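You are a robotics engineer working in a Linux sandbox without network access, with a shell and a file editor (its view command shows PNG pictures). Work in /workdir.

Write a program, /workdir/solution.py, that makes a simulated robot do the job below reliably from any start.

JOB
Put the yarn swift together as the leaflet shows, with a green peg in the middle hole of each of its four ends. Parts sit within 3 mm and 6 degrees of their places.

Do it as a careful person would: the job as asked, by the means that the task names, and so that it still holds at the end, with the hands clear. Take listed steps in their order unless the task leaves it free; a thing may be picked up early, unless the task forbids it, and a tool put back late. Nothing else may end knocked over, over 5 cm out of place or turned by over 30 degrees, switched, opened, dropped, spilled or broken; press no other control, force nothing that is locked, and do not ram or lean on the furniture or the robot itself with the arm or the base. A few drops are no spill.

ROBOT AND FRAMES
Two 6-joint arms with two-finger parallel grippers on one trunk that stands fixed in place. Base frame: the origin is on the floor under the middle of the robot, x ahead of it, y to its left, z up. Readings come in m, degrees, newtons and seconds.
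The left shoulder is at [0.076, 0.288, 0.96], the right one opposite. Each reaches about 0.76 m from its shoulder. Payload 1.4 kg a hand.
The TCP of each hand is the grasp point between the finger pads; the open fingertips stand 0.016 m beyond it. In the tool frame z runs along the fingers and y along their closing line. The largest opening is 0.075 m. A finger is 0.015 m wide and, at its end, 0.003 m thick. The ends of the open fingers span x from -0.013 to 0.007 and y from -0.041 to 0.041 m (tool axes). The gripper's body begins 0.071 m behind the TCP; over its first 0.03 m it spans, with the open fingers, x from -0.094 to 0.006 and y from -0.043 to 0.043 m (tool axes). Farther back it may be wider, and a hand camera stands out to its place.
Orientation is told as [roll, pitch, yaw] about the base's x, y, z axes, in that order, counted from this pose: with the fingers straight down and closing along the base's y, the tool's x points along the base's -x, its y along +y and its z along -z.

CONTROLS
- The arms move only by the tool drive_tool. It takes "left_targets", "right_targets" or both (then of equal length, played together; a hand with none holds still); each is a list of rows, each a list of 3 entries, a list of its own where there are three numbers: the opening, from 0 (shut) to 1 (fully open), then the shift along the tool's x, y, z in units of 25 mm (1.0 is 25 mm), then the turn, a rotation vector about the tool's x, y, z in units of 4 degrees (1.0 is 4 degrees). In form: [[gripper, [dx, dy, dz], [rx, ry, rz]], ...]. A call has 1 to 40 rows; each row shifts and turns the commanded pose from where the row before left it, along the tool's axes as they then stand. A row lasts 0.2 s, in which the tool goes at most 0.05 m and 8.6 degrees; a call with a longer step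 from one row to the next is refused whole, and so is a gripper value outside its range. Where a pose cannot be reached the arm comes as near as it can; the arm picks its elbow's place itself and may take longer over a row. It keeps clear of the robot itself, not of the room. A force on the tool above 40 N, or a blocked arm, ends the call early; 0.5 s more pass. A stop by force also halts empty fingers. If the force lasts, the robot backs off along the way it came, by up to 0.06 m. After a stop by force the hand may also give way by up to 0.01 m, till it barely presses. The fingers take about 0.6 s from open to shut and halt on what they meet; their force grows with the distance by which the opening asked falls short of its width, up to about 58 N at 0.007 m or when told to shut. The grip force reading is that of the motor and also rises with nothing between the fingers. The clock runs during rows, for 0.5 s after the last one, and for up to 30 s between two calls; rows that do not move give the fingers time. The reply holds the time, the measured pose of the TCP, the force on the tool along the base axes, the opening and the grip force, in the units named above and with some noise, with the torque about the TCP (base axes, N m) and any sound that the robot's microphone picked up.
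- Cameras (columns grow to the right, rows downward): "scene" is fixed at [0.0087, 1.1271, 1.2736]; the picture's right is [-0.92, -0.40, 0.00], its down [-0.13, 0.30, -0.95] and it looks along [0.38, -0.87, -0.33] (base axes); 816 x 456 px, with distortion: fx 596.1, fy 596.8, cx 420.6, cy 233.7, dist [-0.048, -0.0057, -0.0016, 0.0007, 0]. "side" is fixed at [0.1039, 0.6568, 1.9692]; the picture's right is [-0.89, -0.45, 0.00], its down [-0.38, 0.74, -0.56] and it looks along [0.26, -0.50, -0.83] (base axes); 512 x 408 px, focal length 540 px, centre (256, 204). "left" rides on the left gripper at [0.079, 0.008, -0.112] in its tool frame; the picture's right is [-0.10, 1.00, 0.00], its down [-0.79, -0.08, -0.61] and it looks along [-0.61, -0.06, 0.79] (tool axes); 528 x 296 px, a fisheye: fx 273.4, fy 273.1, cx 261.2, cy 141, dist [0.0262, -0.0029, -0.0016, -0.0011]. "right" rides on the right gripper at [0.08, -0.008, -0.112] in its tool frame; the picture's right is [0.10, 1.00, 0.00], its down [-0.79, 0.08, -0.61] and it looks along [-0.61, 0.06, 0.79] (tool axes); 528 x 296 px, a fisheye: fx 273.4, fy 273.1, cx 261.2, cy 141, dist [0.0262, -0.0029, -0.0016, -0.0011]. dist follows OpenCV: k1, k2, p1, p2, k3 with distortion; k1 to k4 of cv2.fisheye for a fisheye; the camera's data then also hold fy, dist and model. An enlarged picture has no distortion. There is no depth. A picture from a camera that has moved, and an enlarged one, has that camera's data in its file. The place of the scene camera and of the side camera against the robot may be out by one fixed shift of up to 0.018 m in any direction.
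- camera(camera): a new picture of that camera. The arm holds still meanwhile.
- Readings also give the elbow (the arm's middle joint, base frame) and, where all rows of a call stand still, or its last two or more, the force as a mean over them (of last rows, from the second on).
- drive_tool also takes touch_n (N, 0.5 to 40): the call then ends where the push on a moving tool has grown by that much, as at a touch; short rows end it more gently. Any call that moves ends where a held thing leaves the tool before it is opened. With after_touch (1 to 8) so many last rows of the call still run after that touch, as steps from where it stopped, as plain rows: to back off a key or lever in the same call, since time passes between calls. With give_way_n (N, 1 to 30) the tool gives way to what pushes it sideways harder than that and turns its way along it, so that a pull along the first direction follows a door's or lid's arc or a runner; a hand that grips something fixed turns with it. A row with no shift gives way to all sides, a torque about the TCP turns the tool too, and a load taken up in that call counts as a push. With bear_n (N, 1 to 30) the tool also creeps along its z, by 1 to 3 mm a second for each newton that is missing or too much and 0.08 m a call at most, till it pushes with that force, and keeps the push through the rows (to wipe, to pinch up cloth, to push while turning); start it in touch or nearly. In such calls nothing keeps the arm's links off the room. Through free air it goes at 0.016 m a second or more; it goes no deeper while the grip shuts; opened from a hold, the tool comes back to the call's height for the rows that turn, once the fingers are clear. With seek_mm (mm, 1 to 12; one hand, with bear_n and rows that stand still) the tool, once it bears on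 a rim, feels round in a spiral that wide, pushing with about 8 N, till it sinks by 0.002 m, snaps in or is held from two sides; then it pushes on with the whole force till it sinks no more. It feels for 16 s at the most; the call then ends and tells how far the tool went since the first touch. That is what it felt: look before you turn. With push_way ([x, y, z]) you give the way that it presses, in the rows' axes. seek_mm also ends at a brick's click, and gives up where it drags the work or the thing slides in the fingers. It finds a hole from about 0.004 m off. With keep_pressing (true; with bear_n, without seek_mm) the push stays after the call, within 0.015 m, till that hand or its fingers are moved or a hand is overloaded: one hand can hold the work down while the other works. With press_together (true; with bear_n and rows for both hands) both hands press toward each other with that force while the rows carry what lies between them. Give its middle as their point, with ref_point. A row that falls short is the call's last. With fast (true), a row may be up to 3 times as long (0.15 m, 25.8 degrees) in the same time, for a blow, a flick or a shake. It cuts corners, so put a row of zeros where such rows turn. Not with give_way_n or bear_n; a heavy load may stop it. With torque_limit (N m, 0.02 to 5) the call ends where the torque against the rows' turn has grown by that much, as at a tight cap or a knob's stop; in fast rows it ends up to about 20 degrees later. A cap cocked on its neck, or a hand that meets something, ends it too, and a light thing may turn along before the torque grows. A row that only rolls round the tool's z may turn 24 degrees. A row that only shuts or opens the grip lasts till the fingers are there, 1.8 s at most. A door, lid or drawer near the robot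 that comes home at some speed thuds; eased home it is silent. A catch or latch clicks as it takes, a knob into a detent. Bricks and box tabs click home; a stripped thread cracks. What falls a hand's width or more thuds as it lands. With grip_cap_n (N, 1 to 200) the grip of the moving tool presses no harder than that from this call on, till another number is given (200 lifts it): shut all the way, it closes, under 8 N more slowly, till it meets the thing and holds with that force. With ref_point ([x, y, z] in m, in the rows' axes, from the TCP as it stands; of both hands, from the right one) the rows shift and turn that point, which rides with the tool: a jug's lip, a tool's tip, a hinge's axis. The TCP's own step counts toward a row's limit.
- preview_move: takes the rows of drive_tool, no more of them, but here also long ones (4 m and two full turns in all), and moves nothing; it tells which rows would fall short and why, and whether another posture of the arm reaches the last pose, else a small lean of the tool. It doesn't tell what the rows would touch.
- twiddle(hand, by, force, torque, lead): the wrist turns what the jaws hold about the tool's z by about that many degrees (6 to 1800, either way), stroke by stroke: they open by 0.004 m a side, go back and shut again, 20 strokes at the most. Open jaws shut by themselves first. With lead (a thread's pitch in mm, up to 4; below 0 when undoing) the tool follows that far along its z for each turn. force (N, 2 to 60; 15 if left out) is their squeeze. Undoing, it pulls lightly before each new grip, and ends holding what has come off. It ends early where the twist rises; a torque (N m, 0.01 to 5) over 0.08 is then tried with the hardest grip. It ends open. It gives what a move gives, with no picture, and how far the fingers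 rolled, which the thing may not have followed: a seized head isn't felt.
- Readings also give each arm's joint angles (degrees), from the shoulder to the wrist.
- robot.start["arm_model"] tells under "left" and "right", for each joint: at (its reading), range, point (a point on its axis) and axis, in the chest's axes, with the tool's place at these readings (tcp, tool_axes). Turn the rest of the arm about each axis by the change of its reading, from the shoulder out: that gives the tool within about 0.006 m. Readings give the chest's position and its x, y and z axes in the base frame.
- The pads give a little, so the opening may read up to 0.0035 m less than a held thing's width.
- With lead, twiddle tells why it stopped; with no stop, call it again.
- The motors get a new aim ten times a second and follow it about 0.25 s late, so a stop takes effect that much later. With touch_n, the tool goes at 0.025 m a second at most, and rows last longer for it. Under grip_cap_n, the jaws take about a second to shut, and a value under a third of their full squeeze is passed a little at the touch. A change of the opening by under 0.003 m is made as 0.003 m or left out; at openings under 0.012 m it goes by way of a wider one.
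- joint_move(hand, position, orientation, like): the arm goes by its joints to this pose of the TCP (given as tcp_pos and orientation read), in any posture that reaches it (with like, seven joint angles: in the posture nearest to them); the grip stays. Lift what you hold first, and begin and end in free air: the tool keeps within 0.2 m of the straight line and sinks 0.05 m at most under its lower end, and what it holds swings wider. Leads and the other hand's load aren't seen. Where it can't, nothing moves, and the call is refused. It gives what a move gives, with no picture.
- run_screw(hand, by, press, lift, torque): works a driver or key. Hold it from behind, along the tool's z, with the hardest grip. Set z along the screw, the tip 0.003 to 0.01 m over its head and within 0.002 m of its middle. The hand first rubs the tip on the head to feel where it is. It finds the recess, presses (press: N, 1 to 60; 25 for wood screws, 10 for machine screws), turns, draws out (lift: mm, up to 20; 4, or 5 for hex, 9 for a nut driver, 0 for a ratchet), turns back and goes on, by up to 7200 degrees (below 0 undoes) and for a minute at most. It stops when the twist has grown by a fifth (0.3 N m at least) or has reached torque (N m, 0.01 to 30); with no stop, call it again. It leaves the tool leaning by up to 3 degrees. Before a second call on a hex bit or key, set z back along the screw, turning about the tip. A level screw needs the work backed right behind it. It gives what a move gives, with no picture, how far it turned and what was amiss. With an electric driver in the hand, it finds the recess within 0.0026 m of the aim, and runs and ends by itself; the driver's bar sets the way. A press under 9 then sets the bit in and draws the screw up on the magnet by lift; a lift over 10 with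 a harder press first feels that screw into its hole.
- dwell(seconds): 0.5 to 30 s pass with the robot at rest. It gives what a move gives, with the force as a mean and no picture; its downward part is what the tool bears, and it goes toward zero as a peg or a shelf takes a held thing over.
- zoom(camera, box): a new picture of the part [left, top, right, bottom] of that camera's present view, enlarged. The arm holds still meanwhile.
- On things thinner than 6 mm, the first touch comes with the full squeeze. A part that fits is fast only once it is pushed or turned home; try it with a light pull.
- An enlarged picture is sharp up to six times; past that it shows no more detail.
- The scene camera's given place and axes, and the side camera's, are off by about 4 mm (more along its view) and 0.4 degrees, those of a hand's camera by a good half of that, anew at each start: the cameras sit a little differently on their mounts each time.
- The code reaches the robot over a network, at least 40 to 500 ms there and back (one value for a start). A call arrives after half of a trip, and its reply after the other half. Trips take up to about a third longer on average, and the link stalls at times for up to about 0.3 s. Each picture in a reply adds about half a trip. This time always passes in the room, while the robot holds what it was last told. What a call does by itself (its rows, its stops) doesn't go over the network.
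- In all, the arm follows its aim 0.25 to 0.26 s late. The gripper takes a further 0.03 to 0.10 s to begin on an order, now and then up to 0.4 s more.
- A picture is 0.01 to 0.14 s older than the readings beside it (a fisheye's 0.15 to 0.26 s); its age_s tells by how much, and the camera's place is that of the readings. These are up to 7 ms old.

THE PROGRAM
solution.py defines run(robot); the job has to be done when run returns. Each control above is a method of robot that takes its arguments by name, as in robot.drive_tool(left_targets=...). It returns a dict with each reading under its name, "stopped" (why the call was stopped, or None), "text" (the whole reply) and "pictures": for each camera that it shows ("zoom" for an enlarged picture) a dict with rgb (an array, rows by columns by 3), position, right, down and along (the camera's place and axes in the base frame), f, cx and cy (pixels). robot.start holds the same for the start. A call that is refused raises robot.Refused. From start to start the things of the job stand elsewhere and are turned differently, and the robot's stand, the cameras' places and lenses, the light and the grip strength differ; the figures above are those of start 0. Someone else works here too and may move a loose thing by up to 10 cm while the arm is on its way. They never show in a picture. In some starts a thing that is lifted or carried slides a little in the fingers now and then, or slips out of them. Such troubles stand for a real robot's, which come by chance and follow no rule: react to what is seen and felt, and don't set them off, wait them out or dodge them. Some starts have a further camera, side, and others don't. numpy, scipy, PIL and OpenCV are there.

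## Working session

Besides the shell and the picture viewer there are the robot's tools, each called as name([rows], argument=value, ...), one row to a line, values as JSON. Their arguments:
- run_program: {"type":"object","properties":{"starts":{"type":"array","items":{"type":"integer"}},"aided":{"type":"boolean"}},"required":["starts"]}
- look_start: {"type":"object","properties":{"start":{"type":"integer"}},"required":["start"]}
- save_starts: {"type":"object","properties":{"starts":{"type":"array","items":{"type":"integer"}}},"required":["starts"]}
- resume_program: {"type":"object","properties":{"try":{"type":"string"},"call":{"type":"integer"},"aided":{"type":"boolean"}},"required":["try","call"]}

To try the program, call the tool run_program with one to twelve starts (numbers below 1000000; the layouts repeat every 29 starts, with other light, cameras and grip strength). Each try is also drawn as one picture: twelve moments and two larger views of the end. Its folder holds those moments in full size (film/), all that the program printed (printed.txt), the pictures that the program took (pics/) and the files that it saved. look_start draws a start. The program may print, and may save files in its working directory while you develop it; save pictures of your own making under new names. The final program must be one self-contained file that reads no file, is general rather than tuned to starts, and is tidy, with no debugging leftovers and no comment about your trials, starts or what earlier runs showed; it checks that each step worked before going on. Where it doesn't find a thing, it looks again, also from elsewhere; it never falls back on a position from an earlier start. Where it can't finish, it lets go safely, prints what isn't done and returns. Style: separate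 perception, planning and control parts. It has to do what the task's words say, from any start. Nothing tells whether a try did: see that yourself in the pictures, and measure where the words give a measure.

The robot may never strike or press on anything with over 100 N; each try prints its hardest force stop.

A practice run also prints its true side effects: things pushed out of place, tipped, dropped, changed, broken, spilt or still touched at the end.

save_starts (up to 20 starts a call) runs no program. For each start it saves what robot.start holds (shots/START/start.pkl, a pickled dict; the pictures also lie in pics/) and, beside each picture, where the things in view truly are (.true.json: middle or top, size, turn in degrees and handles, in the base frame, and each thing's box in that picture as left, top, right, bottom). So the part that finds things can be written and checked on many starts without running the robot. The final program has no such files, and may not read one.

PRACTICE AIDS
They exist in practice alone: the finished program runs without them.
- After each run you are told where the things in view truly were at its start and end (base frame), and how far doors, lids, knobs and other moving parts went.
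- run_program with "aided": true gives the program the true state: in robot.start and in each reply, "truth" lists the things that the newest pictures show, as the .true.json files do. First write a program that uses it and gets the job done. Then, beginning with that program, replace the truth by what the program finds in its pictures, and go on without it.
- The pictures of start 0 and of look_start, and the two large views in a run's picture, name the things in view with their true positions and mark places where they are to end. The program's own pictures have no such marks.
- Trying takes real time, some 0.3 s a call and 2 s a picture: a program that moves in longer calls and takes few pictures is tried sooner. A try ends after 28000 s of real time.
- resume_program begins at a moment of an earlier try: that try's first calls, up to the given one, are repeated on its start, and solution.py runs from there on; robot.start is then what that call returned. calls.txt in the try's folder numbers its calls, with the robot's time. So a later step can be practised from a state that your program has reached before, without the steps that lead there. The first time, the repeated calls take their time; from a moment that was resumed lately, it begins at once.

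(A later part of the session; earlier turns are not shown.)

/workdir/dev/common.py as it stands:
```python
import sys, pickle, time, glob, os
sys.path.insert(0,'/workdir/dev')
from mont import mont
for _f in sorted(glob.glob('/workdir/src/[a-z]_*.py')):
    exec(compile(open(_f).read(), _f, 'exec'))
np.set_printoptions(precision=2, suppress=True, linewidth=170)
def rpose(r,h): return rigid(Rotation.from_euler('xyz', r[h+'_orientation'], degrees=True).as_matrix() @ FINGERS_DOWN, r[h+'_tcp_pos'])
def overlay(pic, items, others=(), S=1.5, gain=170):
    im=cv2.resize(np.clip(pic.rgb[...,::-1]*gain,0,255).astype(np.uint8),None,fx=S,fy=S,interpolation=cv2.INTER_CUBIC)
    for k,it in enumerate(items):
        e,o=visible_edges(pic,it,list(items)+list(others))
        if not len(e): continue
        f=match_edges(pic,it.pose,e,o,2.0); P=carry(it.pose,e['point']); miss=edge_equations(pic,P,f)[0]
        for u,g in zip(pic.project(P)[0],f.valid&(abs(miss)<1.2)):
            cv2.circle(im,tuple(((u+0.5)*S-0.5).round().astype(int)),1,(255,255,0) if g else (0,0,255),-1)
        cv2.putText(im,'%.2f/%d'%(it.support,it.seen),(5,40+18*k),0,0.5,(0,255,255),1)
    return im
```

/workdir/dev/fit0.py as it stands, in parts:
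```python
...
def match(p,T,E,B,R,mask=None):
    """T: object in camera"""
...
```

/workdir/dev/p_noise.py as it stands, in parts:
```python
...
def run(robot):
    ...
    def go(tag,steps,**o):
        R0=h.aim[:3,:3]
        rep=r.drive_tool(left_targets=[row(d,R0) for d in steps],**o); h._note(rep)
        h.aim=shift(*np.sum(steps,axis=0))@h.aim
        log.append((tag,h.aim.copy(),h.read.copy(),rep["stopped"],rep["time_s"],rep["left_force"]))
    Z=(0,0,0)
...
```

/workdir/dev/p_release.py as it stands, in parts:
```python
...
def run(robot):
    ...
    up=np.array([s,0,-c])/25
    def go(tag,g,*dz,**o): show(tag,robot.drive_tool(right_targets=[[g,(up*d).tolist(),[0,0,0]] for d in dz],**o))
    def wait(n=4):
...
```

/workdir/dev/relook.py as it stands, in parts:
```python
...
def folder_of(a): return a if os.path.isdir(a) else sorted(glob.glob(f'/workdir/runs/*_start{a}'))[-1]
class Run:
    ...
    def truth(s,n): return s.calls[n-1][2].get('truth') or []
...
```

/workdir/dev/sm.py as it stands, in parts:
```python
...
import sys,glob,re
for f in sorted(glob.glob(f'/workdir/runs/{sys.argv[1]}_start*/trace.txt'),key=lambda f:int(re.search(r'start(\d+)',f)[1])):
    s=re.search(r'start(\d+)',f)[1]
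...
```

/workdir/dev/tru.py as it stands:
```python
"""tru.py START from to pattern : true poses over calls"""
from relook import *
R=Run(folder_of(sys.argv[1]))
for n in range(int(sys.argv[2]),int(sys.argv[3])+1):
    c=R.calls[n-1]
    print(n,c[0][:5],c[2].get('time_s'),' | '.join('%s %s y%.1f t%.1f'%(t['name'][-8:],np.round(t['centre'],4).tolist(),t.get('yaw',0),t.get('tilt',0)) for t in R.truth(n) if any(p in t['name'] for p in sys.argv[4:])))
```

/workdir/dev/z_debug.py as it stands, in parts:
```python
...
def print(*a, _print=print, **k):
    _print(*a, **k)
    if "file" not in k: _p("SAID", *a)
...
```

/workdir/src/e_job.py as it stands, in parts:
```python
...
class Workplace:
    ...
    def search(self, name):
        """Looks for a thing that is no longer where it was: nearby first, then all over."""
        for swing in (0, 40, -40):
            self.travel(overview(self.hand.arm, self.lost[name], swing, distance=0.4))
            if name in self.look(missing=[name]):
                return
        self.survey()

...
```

```bash
cd /workdir/dev; cat relook.py; python3 tru.py 10 316 347 peg "swift arm" base | cut -c1-400
```

```text
"""relook.py RUN call[:fit] ... : repeats these looks with the present source from the recorded state; overlays them"""
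from common import *
def folder_of(a): return a if os.path.isdir(a) else sorted(glob.glob(f'/workdir/runs/*_start{a}'))[-1]
class Run:
    def __init__(s,folder):
        s.folder=folder; D=pickle.load(open(folder+'/rec.pkl','rb')); s.start,s.calls,s.looks=D['start'],D['calls'],D['looks']
        files=sorted(glob.glob(folder+'/pics/*_zoom.png'),key=lambda f:int(os.path.basename(f).split('_')[0]))
        s.files=dict(zip([n+1 for n,c in enumerate(s.calls) if c[0]=='zoom'],files))
    def zoom(s,**k):
        r=dict(s.calls[s.n-1][2]); r['pictures']={'zoom':dict(r['pictures']['zoom'],rgb=cv2.imread(s.files[s.n])[...,::-1])}; return r
    def builder(s,n):
        import io,zlib
        s.n=n
        class U(pickle.Unpickler):
            def persistent_load(u,k): return s if k=='robot' else globals()[k]
        b,a,k,step=U(io.BytesIO(zlib.decompress(s.looks[n]))).load()
        return b,dict(args=a,kw=k,step=step)
    def look(s,n,**over):
        """(builder, seen, fits, picture)"""
        b,L=s.builder(n); G=fit.__globals__; inner=G['fit']; fits=[]; pics=[]
        def spy(picture,items,others=()):
            r=inner(picture,items,others); fits.append((picture,items,others,r)); return r
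        G['fit']=spy; take=b.hand.picture; b.hand.picture=lambda *a:(pics.append(take(*a)),pics[0])[1]
        try: seen=b.look(*L['args'],**{**L['kw'],**over})
        finally: G['fit']=inner
        return b,seen,fits,pics[0].moved(b.hand.pose@inverse(pics[0].tool))
    def truth(s,n): return s.calls[n-1][2].get('truth') or []
if __name__=='__main__':
    ims=[]; R=None
    for a in sys.argv[1:]:
        if a.startswith('s') or a.startswith('runs'): R=Run(folder_of(a[1:] if a[0]=='s' else a)); continue
        n=int(a.split(':')[0]); b,seen,fits,q=R.look(n)
        print(n,sorted(seen),len(fits),' | '.join(' '.join('%.2f/%d'%(i.support,i.seen) for i in f[3][1]) for f in fits[-6:]))
        if ':' in a:
            p,items,others,(q,res)=fits[int(a.split(':')[1])]; im=overlay(q,res,others,S=1)
        else: im=overlay(q,[b.scene.things[k] for k in seen],[v for k,v in b.scene.things.items() if k not in seen and v.shape is not BOARD],S=1)
        cv2.putText(im,a,(5,18),0,0.6,(0,255,0),2); ims.append(im)
    mont(ims,'/workdir/dev/m1.png',min(3,len(ims)))
316 drive 459.5 ift base [0.35, -0.062, 0.77] y-98.0 t0.0 | wift arm [0.35, -0.062, 0.779] y-98.0 t0.0 | wift arm [0.35, -0.062, 0.779] y-8.0 t180.0 | yarn peg [0.246, -0.048, 0.822] y-18.0 t0.0 | yarn peg [0.336, -0.166, 0.844] y-31.0 t0.0 | yarn peg [0.364, 0.042, 0.822] y-35.0 t0.0 | yarn peg [0.454, -0.076, 0.822] y-33.0 t0.0 | eg board [0.423, -0.403, 0.752] y-85.0 t0.0
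317 zoom None ift base [0.35, -0.062, 0.77] y-98.0 t0.0 | wift arm [0.35, -0.062, 0.779] y-98.0 t0.0 | wift arm [0.35, -0.062, 0.779] y-8.0 t180.0 | yarn peg [0.246, -0.048, 0.822] y-18.0 t0.0 | yarn peg [0.336, -0.166, 0.844] y-31.0 t0.0 | yarn peg [0.364, 0.042, 0.822] y-35.0 t0.0 | yarn peg [0.454, -0.076, 0.822] y-33.0 t0.0 | eg board [0.423, -0.403, 0.752] y-85.0 t0.0
318 drive 461.1 ift base [0.35, -0.062, 0.77] y-98.0 t0.0 | wift arm [0.35, -0.062, 0.779] y-98.0 t1.0 | wift arm [0.35, -0.062, 0.779] y-8.0 t179.0 | yarn peg [0.246, -0.048, 0.822] y-18.0 t1.0 | yarn peg [0.337, -0.166, 0.836] y-30.0 t0.0 | yarn peg [0.365, 0.041, 0.825] y-35.0 t1.0 | yarn peg [0.454, -0.077, 0.822] y-33.0 t1.0 | eg board [0.423, -0.403, 0.752] y-85.0 t0.0
319 zoom None ift base [0.35, -0.062, 0.77] y-98.0 t0.0 | wift arm [0.35, -0.062, 0.779] y-98.0 t1.0 | wift arm [0.35, -0.062, 0.779] y-8.0 t179.0 | yarn peg [0.246, -0.048, 0.822] y-18.0 t1.0 | yarn peg [0.337, -0.166, 0.836] y-30.0 t0.0 | yarn peg [0.365, 0.041, 0.825] y-35.0 t1.0 | yarn peg [0.454, -0.077, 0.822] y-33.0 t1.0 | eg board [0.423, -0.403, 0.752] y-85.0 t0.0
320 drive 462.8 ift base [0.351, -0.063, 0.77] y-97.0 t0.0 | wift arm [0.351, -0.063, 0.779] y-99.0 t1.0 | wift arm [0.351, -0.062, 0.78] y-10.0 t178.0 | yarn peg [0.248, -0.048, 0.824] y-42.0 t4.0 | yarn peg [0.335, -0.167, 0.83] y-30.0 t0.0 | yarn peg [0.366, 0.044, 0.825] y-42.0 t4.0 | yarn peg [0.453, -0.081, 0.824] y-42.0 t2.0 | eg board [0.423, -0.403, 0.752] y-85.0 t0.0
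321 zoom None ift base [0.351, -0.063, 0.77] y-98.0 t0.0 | wift arm [0.351, -0.062, 0.78] y-99.0 t1.0 | wift arm [0.351, -0.062, 0.781] y-9.0 t176.0 | yarn peg [0.249, -0.044, 0.83] y-43.0 t3.0 | yarn peg [0.336, -0.167, 0.83] y-31.0 t1.0 | yarn peg [0.365, 0.043, 0.822] y-42.0 t4.0 | yarn peg [0.458, -0.08, 0.818] y-46.0 t4.0 | eg board [0.423, -0.403, 0.752] y-85.0 t0.0
322 zoom None ift base [0.352, -0.064, 0.77] y-97.0 t0.0 | wift arm [0.353, -0.064, 0.779] y-100.0 t0.0 | wift arm [0.353, -0.064, 0.779] y-10.0 t178.0 | yarn peg [0.251, -0.047, 0.822] y-44.0 t3.0 | yarn peg [0.335, -0.167, 0.83] y-30.0 t1.0 | yarn peg [0.37, 0.038, 0.823] y-44.0 t3.0 | yarn peg [0.454, -0.085, 0.824] y-44.0 t4.0 | eg board [0.423, -0.403, 0.752] y-85.0 t0.0
323 drive 465.7 ift base [0.347, -0.065, 0.77] y-98.0 t0.0 | wift arm [0.347, -0.065, 0.779] y-97.0 t0.0 | wift arm [0.347, -0.065, 0.779] y-6.0 t179.0 | yarn peg [0.253, -0.082, 0.804] y-18.0 t78.0 | yarn peg [0.335, -0.169, 0.824] y-38.0 t1.0 | yarn peg [0.359, 0.038, 0.824] y-40.0 t2.0 | yarn peg [0.451, -0.073, 0.821] y-85.0 t3.0 | eg board [0.423, -0.403, 0.752] y-85.0 t0.0
324 zoom None ift base [0.347, -0.065, 0.77] y-98.0 t0.0 | wift arm [0.347, -0.064, 0.78] y-97.0 t0.0 | wift arm [0.347, -0.064, 0.785] y-6.0 t174.0 | yarn peg [0.255, -0.088, 0.803] y49.0 t103.0 | yarn peg [0.335, -0.168, 0.824] y-38.0 t1.0 | yarn peg [0.358, 0.042, 0.824] y-40.0 t4.0 | yarn peg [0.453, -0.083, 0.831] y-83.0 t8.0 | eg board [0.423, -0.403, 0.752] y-85.0 t0.0
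325 drive 467.7 ift base [0.345, -0.063, 0.77] y-98.0 t0.0 | wift arm [0.345, -0.063, 0.779] y-95.0 t0.0 | wift arm [0.344, -0.063, 0.779] y-4.0 t180.0 | yarn peg [0.215, -0.128, 0.748] y-158.0 t90.0 | yarn peg [0.336, -0.168, 0.823] y-35.0 t1.0 | yarn peg [0.352, 0.041, 0.823] y-61.0 t3.0 | yarn peg [0.45, -0.071, 0.823] y-61.0 t2.0 | eg board [0.423, -0.403, 0.752] y-85.0 t0.0
326 zoom None ift base [0.345, -0.063, 0.77] y-98.0 t0.0 | wift arm [0.345, -0.062, 0.779] y-95.0 t0.0 | wift arm [0.344, -0.062, 0.78] y-5.0 t180.0 | yarn peg [0.215, -0.128, 0.748] y-158.0 t90.0 | yarn peg [0.336, -0.167, 0.823] y-35.0 t1.0 | yarn peg [0.354, 0.042, 0.822] y-61.0 t1.0 | yarn peg [0.451, -0.071, 0.823] y-60.0 t2.0 | eg board [0.423, -0.403, 0.752] y-85.0 t0.0
327 drive 470.3 ift base [0.359, -0.063, 0.77] y-99.0 t0.0 | wift arm [0.359, -0.063, 0.781] y-66.0 t4.0 | wift arm [0.359, -0.063, 0.782] y24.0 t176.0 | yarn peg [0.215, -0.128, 0.748] y-158.0 t90.0 | yarn peg [0.402, -0.155, 0.832] y-10.0 t4.0 | yarn peg [0.316, 0.036, 0.818] y-55.0 t4.0 | yarn peg [0.452, -0.015, 0.823] y-53.0 t7.0 | eg board [0.423, -0.403, 0.752] y-85.0 t0.0
328 drive 472.7 ift base [0.355, -0.048, 0.77] y-98.0 t0.0 | wift arm [0.355, -0.048, 0.78] y-40.0 t2.0 | wift arm [0.355, -0.048, 0.781] y49.0 t180.0 | yarn peg [0.215, -0.128, 0.748] y-158.0 t90.0 | yarn peg [0.434, -0.115, 0.83] y10.0 t2.0 | yarn peg [0.276, 0.022, 0.819] y14.0 t3.0 | yarn peg [0.521, 0.047, 0.748] y-144.0 t90.0 | eg board [0.423, -0.403, 0.752] y-85.0 t0.0
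329 zoom None ift base [0.352, -0.047, 0.77] y-98.0 t0.0 | wift arm [0.352, -0.047, 0.78] y-42.0 t2.0 | wift arm [0.352, -0.047, 0.78] y47.0 t177.0 | yarn peg [0.215, -0.128, 0.748] y-158.0 t90.0 | yarn peg [0.428, -0.116, 0.828] y9.0 t3.0 | yarn peg [0.273, 0.024, 0.821] y14.0 t2.0 | yarn peg [0.521, 0.047, 0.748] y-144.0 t90.0 | eg board [0.423, -0.403, 0.752] y-85.0 t0.0
330 dwell 477.6 ift base [0.363, -0.036, 0.77] y-97.0 t0.0 | wift arm [0.363, -0.036, 0.78] y-79.0 t4.0 | wift arm [0.363, -0.036, 0.781] y11.0 t179.0 | yarn peg [0.215, -0.128, 0.748] y-158.0 t90.0 | yarn peg [0.381, -0.144, 0.817] y-113.0 t7.0 | yarn peg [0.342, 0.063, 0.83] y-46.0 t6.0 | yarn peg [0.521, 0.047, 0.748] y-144.0 t90.0 | eg board [0.423, -0.403, 0.752] y-85.0 t0.0
331 drive 480.5 ift base [0.354, -0.029, 0.77] y-94.0 t0.0 | wift arm [0.355, -0.029, 0.781] y-30.0 t5.0 | wift arm [0.355, -0.029, 0.782] y60.0 t179.0 | yarn peg [0.215, -0.128, 0.748] y-158.0 t90.0 | yarn peg [0.45, -0.078, 0.823] y-64.0 t8.0 | yarn peg [0.712, -0.535, 0.748] y-37.0 t90.0 | yarn peg [0.521, 0.047, 0.748] y-144.0 t90.0 | eg board [0.423, -0.403, 0.752] y-85.0 t0.0
332 zoom None ift base [0.355, -0.029, 0.77] y-94.0 t0.0 | wift arm [0.355, -0.029, 0.779] y56.0 t1.0 | wift arm [0.355, -0.029, 0.779] y146.0 t179.0 | yarn peg [0.215, -0.128, 0.748] y-158.0 t90.0 | yarn peg [0.416, 0.059, 0.821] y22.0 t3.0 | yarn peg [0.743, -0.559, 0.748] y-37.0 t90.0 | yarn peg [0.521, 0.047, 0.748] y-144.0 t90.0 | eg board [0.423, -0.403, 0.752] y-85.0 t0.0
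333 zoom None ift base [0.354, -0.029, 0.77] y-94.0 t0.0 | wift arm [0.354, -0.029, 0.779] y2.0 t0.0 | wift arm [0.355, -0.029, 0.779] y92.0 t180.0 | yarn peg [0.215, -0.128, 0.748] y-158.0 t90.0 | yarn peg [0.461, -0.023, 0.822] y14.0 t3.0 | yarn peg [0.766, -0.575, 0.748] y123.0 t90.0 | yarn peg [0.521, 0.047, 0.748] y-144.0 t90.0 | eg board [0.423, -0.403, 0.752] y-85.0 t0.0
334 drive 493.9 ift base [0.354, -0.029, 0.77] y-93.0 t0.0 | wift arm [0.354, -0.029, 0.779] y24.0 t0.0 | wift arm [0.354, -0.029, 0.779] y114.0 t180.0 | yarn peg [0.215, -0.128, 0.748] y-158.0 t90.0 | yarn peg [0.45, 0.014, 0.822] y37.0 t0.0 | yarn peg [0.766, -0.575, 0.748] y123.0 t90.0 | yarn peg [0.521, 0.047, 0.748] y-144.0 t90.0 | eg board [0.423, -0.403, 0.752] y-85.0 t0.0
335 zoom None ift base [0.354, -0.029, 0.77] y-93.0 t0.0 | wift arm [0.354, -0.029, 0.779] y24.0 t0.0 | wift arm [0.354, -0.029, 0.779] y114.0 t180.0 | yarn peg [0.215, -0.128, 0.748] y-158.0 t90.0 | yarn peg [0.45, 0.014, 0.822] y37.0 t0.0 | yarn peg [0.766, -0.575, 0.748] y123.0 t90.0 | yarn peg [0.521, 0.047, 0.748] y-144.0 t90.0 | eg board [0.423, -0.403, 0.752] y-85.0 t0.0
336 zoom None ift base [0.354, -0.029, 0.77] y-93.0 t0.0 | wift arm [0.354, -0.029, 0.779] y24.0 t0.0 | wift arm [0.354, -0.029, 0.779] y114.0 t180.0 | yarn peg [0.215, -0.128, 0.748] y-158.0 t90.0 | yarn peg [0.45, 0.014, 0.822] y37.0 t0.0 | yarn peg [0.766, -0.575, 0.748] y123.0 t90.0 | yarn peg [0.521, 0.047, 0.748] y-144.0 t90.0 | eg board [0.423, -0.403, 0.752] y-85.0 t0.0
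337 drive 510.7 ift base [0.354, -0.029, 0.77] y-93.0 t0.0 | wift arm [0.354, -0.029, 0.779] y24.0 t0.0 | wift arm [0.354, -0.029, 0.779] y114.0 t180.0 | yarn peg [0.215, -0.128, 0.748] y-158.0 t90.0 | yarn peg [0.45, 0.014, 0.822] y37.0 t0.0 | yarn peg [0.766, -0.575, 0.748] y123.0 t90.0 | yarn peg [0.521, 0.047, 0.748] y-144.0 t90.0
338 zoom None ift base [0.354, -0.029, 0.77] y-93.0 t0.0 | wift arm [0.354, -0.029, 0.779] y24.0 t0.0 | wift arm [0.354, -0.029, 0.779] y114.0 t180.0 | yarn peg [0.215, -0.128, 0.748] y-158.0 t90.0 | yarn peg [0.45, 0.014, 0.822] y37.0 t0.0 | yarn peg [0.766, -0.575, 0.748] y123.0 t90.0 | yarn peg [0.521, 0.047, 0.748] y-144.0 t90.0
339 zoom None ift base [0.354, -0.029, 0.77] y-93.0 t0.0 | wift arm [0.354, -0.029, 0.779] y24.0 t0.0 | wift arm [0.354, -0.029, 0.779] y114.0 t180.0 | yarn peg [0.215, -0.128, 0.748] y-158.0 t90.0 | yarn peg [0.45, 0.014, 0.822] y37.0 t0.0 | yarn peg [0.766, -0.575, 0.748] y123.0 t90.0 | yarn peg [0.521, 0.047, 0.748] y-144.0 t90.0
340 drive 523.5 ift base [0.354, -0.029, 0.77] y-93.0 t0.0 | wift arm [0.354, -0.029, 0.779] y24.0 t0.0 | wift arm [0.354, -0.029, 0.779] y114.0 t180.0 | yarn peg [0.215, -0.128, 0.748] y-158.0 t90.0 | yarn peg [0.45, 0.014, 0.822] y37.0 t0.0 | yarn peg [0.766, -0.575, 0.748] y123.0 t90.0 | yarn peg [0.521, 0.047, 0.748] y-144.0 t90.0
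341 drive 525.1 ift base [0.354, -0.029, 0.77] y-93.0 t0.0 | wift arm [0.354, -0.029, 0.779] y24.0 t0.0 | wift arm [0.354, -0.029, 0.779] y114.0 t180.0 | yarn peg [0.215, -0.128, 0.748] y-158.0 t90.0 | yarn peg [0.45, 0.014, 0.822] y37.0 t0.0 | yarn peg [0.766, -0.575, 0.748] y123.0 t90.0 | yarn peg [0.521, 0.047, 0.748] y-144.0 t90.0 | eg board [0.423, -0.403, 0.752] y-85.0 t0.0
342 zoom None ift base [0.354, -0.029, 0.77] y-93.0 t0.0 | wift arm [0.354, -0.029, 0.779] y24.0 t0.0 | wift arm [0.354, -0.029, 0.779] y114.0 t180.0 | yarn peg [0.215, -0.128, 0.748] y-158.0 t90.0 | yarn peg [0.45, 0.014, 0.822] y37.0 t0.0 | yarn peg [0.766, -0.575, 0.748] y123.0 t90.0 | yarn peg [0.521, 0.047, 0.748] y-144.0 t90.0 | eg board [0.423, -0.403, 0.752] y-85.0 t0.0
343 zoom None ift base [0.354, -0.029, 0.77] y-93.0 t0.0 | wift arm [0.354, -0.029, 0.779] y24.0 t0.0 | wift arm [0.354, -0.029, 0.779] y114.0 t180.0 | yarn peg [0.215, -0.128, 0.748] y-158.0 t90.0 | yarn peg [0.45, 0.014, 0.822] y37.0 t0.0 | yarn peg [0.766, -0.575, 0.748] y123.0 t90.0 | yarn peg [0.521, 0.047, 0.748] y-144.0 t90.0 | eg board [0.423, -0.403, 0.752] y-85.0 t0.0
344 drive 535.7 ift base [0.354, -0.029, 0.77] y-93.0 t0.0 | wift arm [0.354, -0.029, 0.779] y24.0 t0.0 | wift arm [0.354, -0.029, 0.779] y114.0 t180.0 | yarn peg [0.215, -0.128, 0.748] y-158.0 t90.0 | yarn peg [0.45, 0.014, 0.822] y37.0 t0.0 | yarn peg [0.766, -0.575, 0.748] y123.0 t90.0 | yarn peg [0.521, 0.047, 0.748] y-144.0 t90.0
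345 drive 537.1 ift base [0.354, -0.029, 0.77] y-93.0 t0.0 | wift arm [0.354, -0.029, 0.779] y24.0 t0.0 | wift arm [0.354, -0.029, 0.779] y114.0 t180.0 | yarn peg [0.215, -0.128, 0.748] y-158.0 t90.0 | yarn peg [0.45, 0.014, 0.822] y37.0 t0.0 | yarn peg [0.766, -0.575, 0.748] y123.0 t90.0 | yarn peg [0.521, 0.047, 0.748] y-144.0 t90.0
346 zoom None ift base [0.354, -0.029, 0.77] y-93.0 t0.0 | wift arm [0.354, -0.029, 0.779] y24.0 t0.0 | wift arm [0.354, -0.029, 0.779] y114.0 t180.0 | yarn peg [0.215, -0.128, 0.748] y-158.0 t90.0 | yarn peg [0.45, 0.014, 0.822] y37.0 t0.0 | yarn peg [0.766, -0.575, 0.748] y123.0 t90.0 | yarn peg [0.521, 0.047, 0.748] y-144.0 t90.0
347 drive 540.1 ift base [0.354, -0.029, 0.77] y-93.0 t0.0 | wift arm [0.354, -0.029, 0.779] y24.0 t0.0 | wift arm [0.354, -0.029, 0.779] y114.0 t180.0 | yarn peg [0.215, -0.128, 0.748] y-158.0 t90.0 | yarn peg [0.45, 0.014, 0.822] y37.0 t0.0 | yarn peg [0.766, -0.575, 0.748] y123.0 t90.0 | yarn peg [0.521, 0.047, 0.748] y-144.0 t90.0 | eg board [0.423, -0.403, 0.752] y-85.0 t0.0
```

View /workdir/runs/027_start10/film.png

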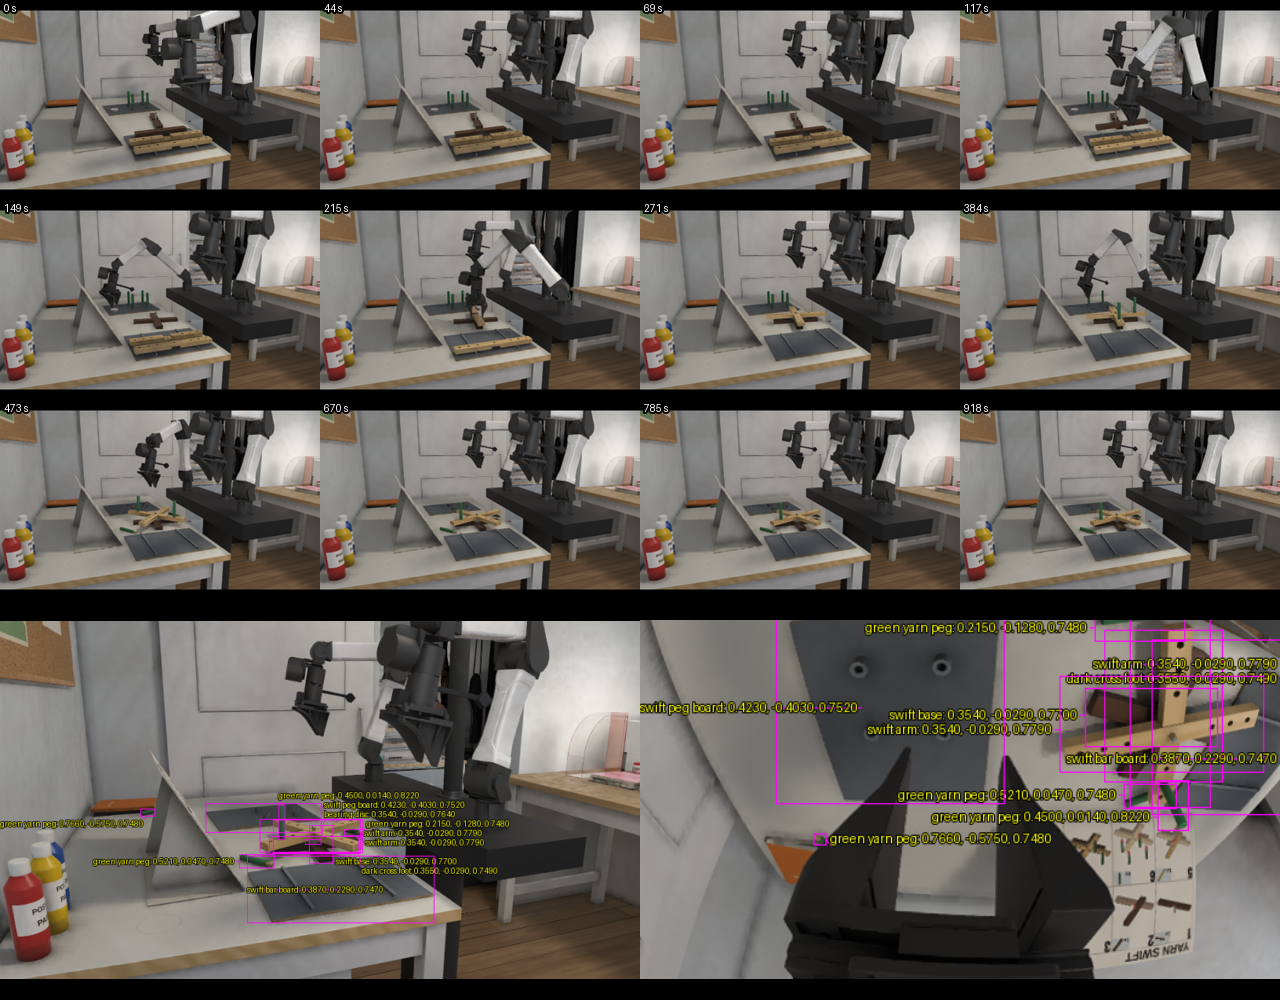

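```bash
cd /workdir/dev; cat > rat.py <<'EOF'
"""rat.py START from to : compact view of the swift's true state per call, beside the trace"""
from relook import *
import re
R=Run(folder_of(sys.argv[1])); tr={}
pend=[]
for line in open(R.folder+'/trace.txt'):
    m=re.match(r'  #(\d+) ',line)
    if m:
        h=re.search(r' h-?\d.*',line); tr[int(m[1])]=(' '.join(pend),h[0][:60] if h else ''); pend=[]
    elif re.match(r' +(>|stir|press|jaw)|STEP|TAKE|SAID',line): pend.append(' '.join(line.split()[:3]).replace('> ',''))
for n in range(int(sys.argv[2]),min(int(sys.argv[3]),len(R.calls))+1):
    c=R.calls[n-1]; T=R.truth(n)
    b=[t for t in T if t['name'].endswith('base')]
    if not b: continue
    b=b[0]; o=np.array(b['centre'])
    arms=[t for t in T if t['name'].endswith('swift arm')]
    pegs=[t for t in T if 'yarn peg' in t['name'] and np.linalg.norm((t['centre']-o)[:2])<0.2]
    pegs.sort(key=lambda t:np.arctan2(*(t['centre']-o)[1::-1]))
    F=c[2].get('left_force') if 'left_targets' in c[1] else c[2].get('right_force') if 'right_targets' in c[1] else None
    print(n,c[0][0],'%6s'%(c[2].get('time_s') or ''),'b%d,%d'%tuple(np.round(o[:2]*1000)),' '.join('a%d/%d/%d'%(round(t['centre'][2]*1000)-779,t['yaw'],min(t['tilt'],180-t['tilt'])) for t in arms),
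       ' '.join('p%d/%d/%d'%(round(t['centre'][2]*1000)-822,t['yaw'],t['tilt']) for t in pegs), *tr.get(n,''))
EOF
python3 rat.py 2 170 235 | cut -c1-170
```

```text
170 z        b447,77 a0/1/0 a0/-90/0  let_go jaw 52 ->  h0.1 m[-0.0 0.2] l0.2 t0.0
171 d  267.1 b447,77 a0/1/0 a0/-90/0 
172 d  271.1 b447,77 a0/1/0 a0/-90/0 
173 z        b447,77 a0/1/0 a0/-90/0  STEP second peg TAKE second peg jaw 40 -> 
174 d  273.7 b447,77 a0/1/0 a0/-90/0 
175 z        b447,77 a0/1/0 a0/-90/0   
176 d  276.7 b447,77 a0/1/0 a0/-90/0 
177 z        b447,77 a0/1/0 a0/-90/0   
178 d  278.9 b447,77 a0/1/0 a0/-90/0 
179 d  281.0 b447,77 a0/1/0 a0/-90/0 
180 z        b447,77 a0/1/0 a0/-90/0  jaw 0 ->  h8.5 m[248.7 -196.9] l0.7 t0.0 above10.1
181 d  285.8 b447,77 a0/1/0 a0/-90/0 p120/-43/1
182 z        b447,77 a0/1/0 a0/-90/0 p120/-43/1   h116.5 m[-2.3 -7.7] l0.2 t0.0 above115.6
183 d  289.1 b447,77 a0/1/0 a0/-90/0 p52/-43/0
184 z        b447,77 a0/1/0 a0/-90/0 p52/-43/0   h48.0 m[1.9 0.2] l1.3 t0.0 above47.4 hand[1.2 -0.1 -1.2][0.
185 d  292.0 b447,77 a0/1/0 a0/-90/0 p28/-43/1
186 z        b447,77 a0/1/0 a0/-90/0 p28/-43/1   h24.1 m[-0.4 0.2] l0.3 t0.0 above23.7 hand[1.1 -0.4 -1.1][-
187 d  294.9 b447,77 a0/1/0 a0/-90/0 p24/-43/2
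188 z        b447,77 a0/1/0 a0/-90/0 p24/-43/2   h20.5 m[-2.1 0.4] l0.3 t0.0 above20.3 hand[1.0 -0.4 -0.9][-
189 d  297.7 b447,77 a0/1/0 a0/-90/0 p25/-43/2
190 z        b447,77 a0/1/0 a0/-90/0 p25/-43/2   h20.8 m[-0.5 0.9] l0.1 t0.0 above20.6 hand[1.0 -0.4 -1.0][-
191 d  300.5 b447,77 a0/1/0 a0/-90/0 p19/-43/2
192 z        b447,77 a0/1/0 a0/-90/0 p19/-43/2 dive [0.0  h15.1 m[0.9 1.2] l0.3 t0.0 above15.0 hand[0.9 -0.4 -0.9][-0
193 d  303.2 b447,77 a0/1/0 a0/-90/0 p17/-43/2
194 z        b447,77 a0/1/0 a0/-90/0 p17/-43/2   h13.4 m[1.6 -1.1] l0.4 t0.0 above13.4 hand[0.9 -0.3 -0.9][-
195 d  305.0 b447,77 a0/1/0 a1/-89/1 p15/-43/2
196 z        b447,77 a0/1/0 a1/-89/1 p15/-43/2   h13.3 m[1.6 -1.0] l1.8 t0.0 above11.4 hand[0.9 -0.2 -0.8][-
197 d  306.8 b447,78 a0/1/0 a2/-89/4 p11/-43/1
198 d  310.4 b447,77 a0/2/0 a2/-88/4 p12/-43/2
199 z        b447,77 a0/2/0 a2/-88/4 p12/-43/2 stir 2.5  h13.3 m[1.2 1.3] l2.1 t0.0 above7.7 hand[0.9 -0.2 -0.9][-0.
200 d  312.4 b447,77 a0/2/0 a2/-88/4 p11/-41/2
201 d  316.0 b447,77 a0/3/0 a2/-87/4 p10/-41/3
202 z        b447,77 a0/3/0 a2/-87/4 p10/-41/3 stir 4.0  h13.4 m[1.3 0.5] l0.9 t0.0 above6.9 hand[0.8 -0.3 -0.8][-0.
203 d  318.2 b447,77 a0/3/0 a0/-87/0 p20/-41/3
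204 z        b447,77 a0/3/0 a0/-87/0 p20/-41/3   h16.5 m[1.2 1.6] l3.4 t0.0 above16.9 hand[0.8 -0.3 -0.9][-0
205 d  321.1 b447,77 a0/3/0 a0/-87/0 p29/-41/2
206 z        b447,77 a0/3/0 a0/-87/0 p29/-41/2   h25.4 m[2.1 0.5] l0.2 t0.0 above25.6 hand[0.8 -0.3 -0.9][-0
207 d  323.9 b447,77 a0/3/0 a0/-87/0 p26/-41/2
208 z        b447,77 a0/3/0 a0/-87/0 p26/-41/2   h22.9 m[-0.5 0.3] l0.9 t0.0 above22.9 spin2.5
209 d  326.7 b447,77 a0/3/0 a0/-87/0 p17/-41/1
210 z        b447,77 a0/3/0 a0/-87/0 p17/-41/1 dive [0.0  h13.5 m[0.4 -0.8] l0.3 t0.0 above13.4 hand[0.6 -0.2 -0.8][-
211 d  328.5 b447,77 a0/3/0 a1/-87/3 p13/-40/1
212 z        b447,77 a0/3/0 a1/-87/3 p13/-40/1   h13.4 m[1.0 -1.1] l2.5 t0.0 above9.4 hand[0.8 -0.2 -1.0][0.
213 d  330.3 b447,77 a0/2/0 a2/-88/5 p10/-40/3
214 d  334.0 b447,77 a0/2/0 a2/-88/4 p11/-40/3
215 z        b447,77 a0/2/0 a2/-88/4 p11/-40/3 stir 2.5  h13.3 m[0.6 -0.5] l0.7 t0.0 above6.7 hand[0.7 -0.3 -1.0][-0
216 d  336.1 b447,77 a0/1/0 a2/-89/5 p10/-41/4
217 d  339.8 b447,77 a0/-1/1 a2/-91/5 p10/-41/4
218 z        b447,77 a0/-1/0 a2/-91/5 p10/-41/4 stir 4.0  h13.4 m[0.7 -0.6] l1.4 t0.0 above6.3 hand[0.7 -0.4 -1.0][-0
219 d  342.3 b447,77 a0/0/0 a0/-89/0 p19/-41/4
220 z        b447,77 a0/0/0 a0/-89/0 p19/-41/4   h15.1 m[0.1 -0.4] l5.0 t0.0 above15.4 hand[0.6 -0.4 -0.9][-
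221 d  345.7 b447,77 a0/0/0 a0/-89/0 p29/-43/1
222 z        b447,77 a0/0/0 a0/-89/0 p29/-43/1   h25.3 m[1.5 0.1] l0.6 t0.0 above25.5 hand[0.7 -0.3 -1.0][-0
223 d  348.5 b447,77 a0/0/0 a0/-89/0 p26/-43/1
224 z        b447,77 a0/0/0 a0/-89/0 p26/-43/1   h22.1 m[1.3 0.5] l0.4 t0.0 above22.3 hand[0.6 -0.3 -0.9][-0
225 d  351.6 b447,77 a0/0/0 a0/-89/0 p24/-43/2
226 z        b447,77 a0/0/0 a0/-89/0 p24/-43/2   h20.9 m[-1.8 0.4] l1.2 t0.0 above21.1
227 d  354.5 b447,77 a0/0/0 a0/-89/0 p21/-43/1
228 z        b447,77 a0/0/0 a0/-89/0 p21/-43/1   h17.8 m[-2.3 0.9] l1.6 t0.0 above18.1
229 d  357.4 b447,77 a0/0/0 a0/-89/0 p24/-42/1
230 z        b447,77 a0/0/0 a0/-89/0 p24/-42/1   h21.5 m[-0.1 0.2] l0.6 t0.0 above21.8
231 d  360.2 b447,77 a0/0/0 a0/-89/0 p20/-42/1
232 z        b447,77 a0/0/0 a0/-89/0 p20/-42/1 dive [0.0  h17.8 m[1.7 0.2] l0.5 t0.0 above17.8
233 d  362.1 b447,77 a0/1/0 a0/-88/1 p15/-42/2
234 z        b447,77 a0/1/0 a0/-88/1 p15/-42/2   h14.8 m[-0.3 0.5] l1.8 t0.0 above13.5 spin1.1
235 d  365.4 b447,77 a0/1/0 a0/-88/0 p10/-41/3
```

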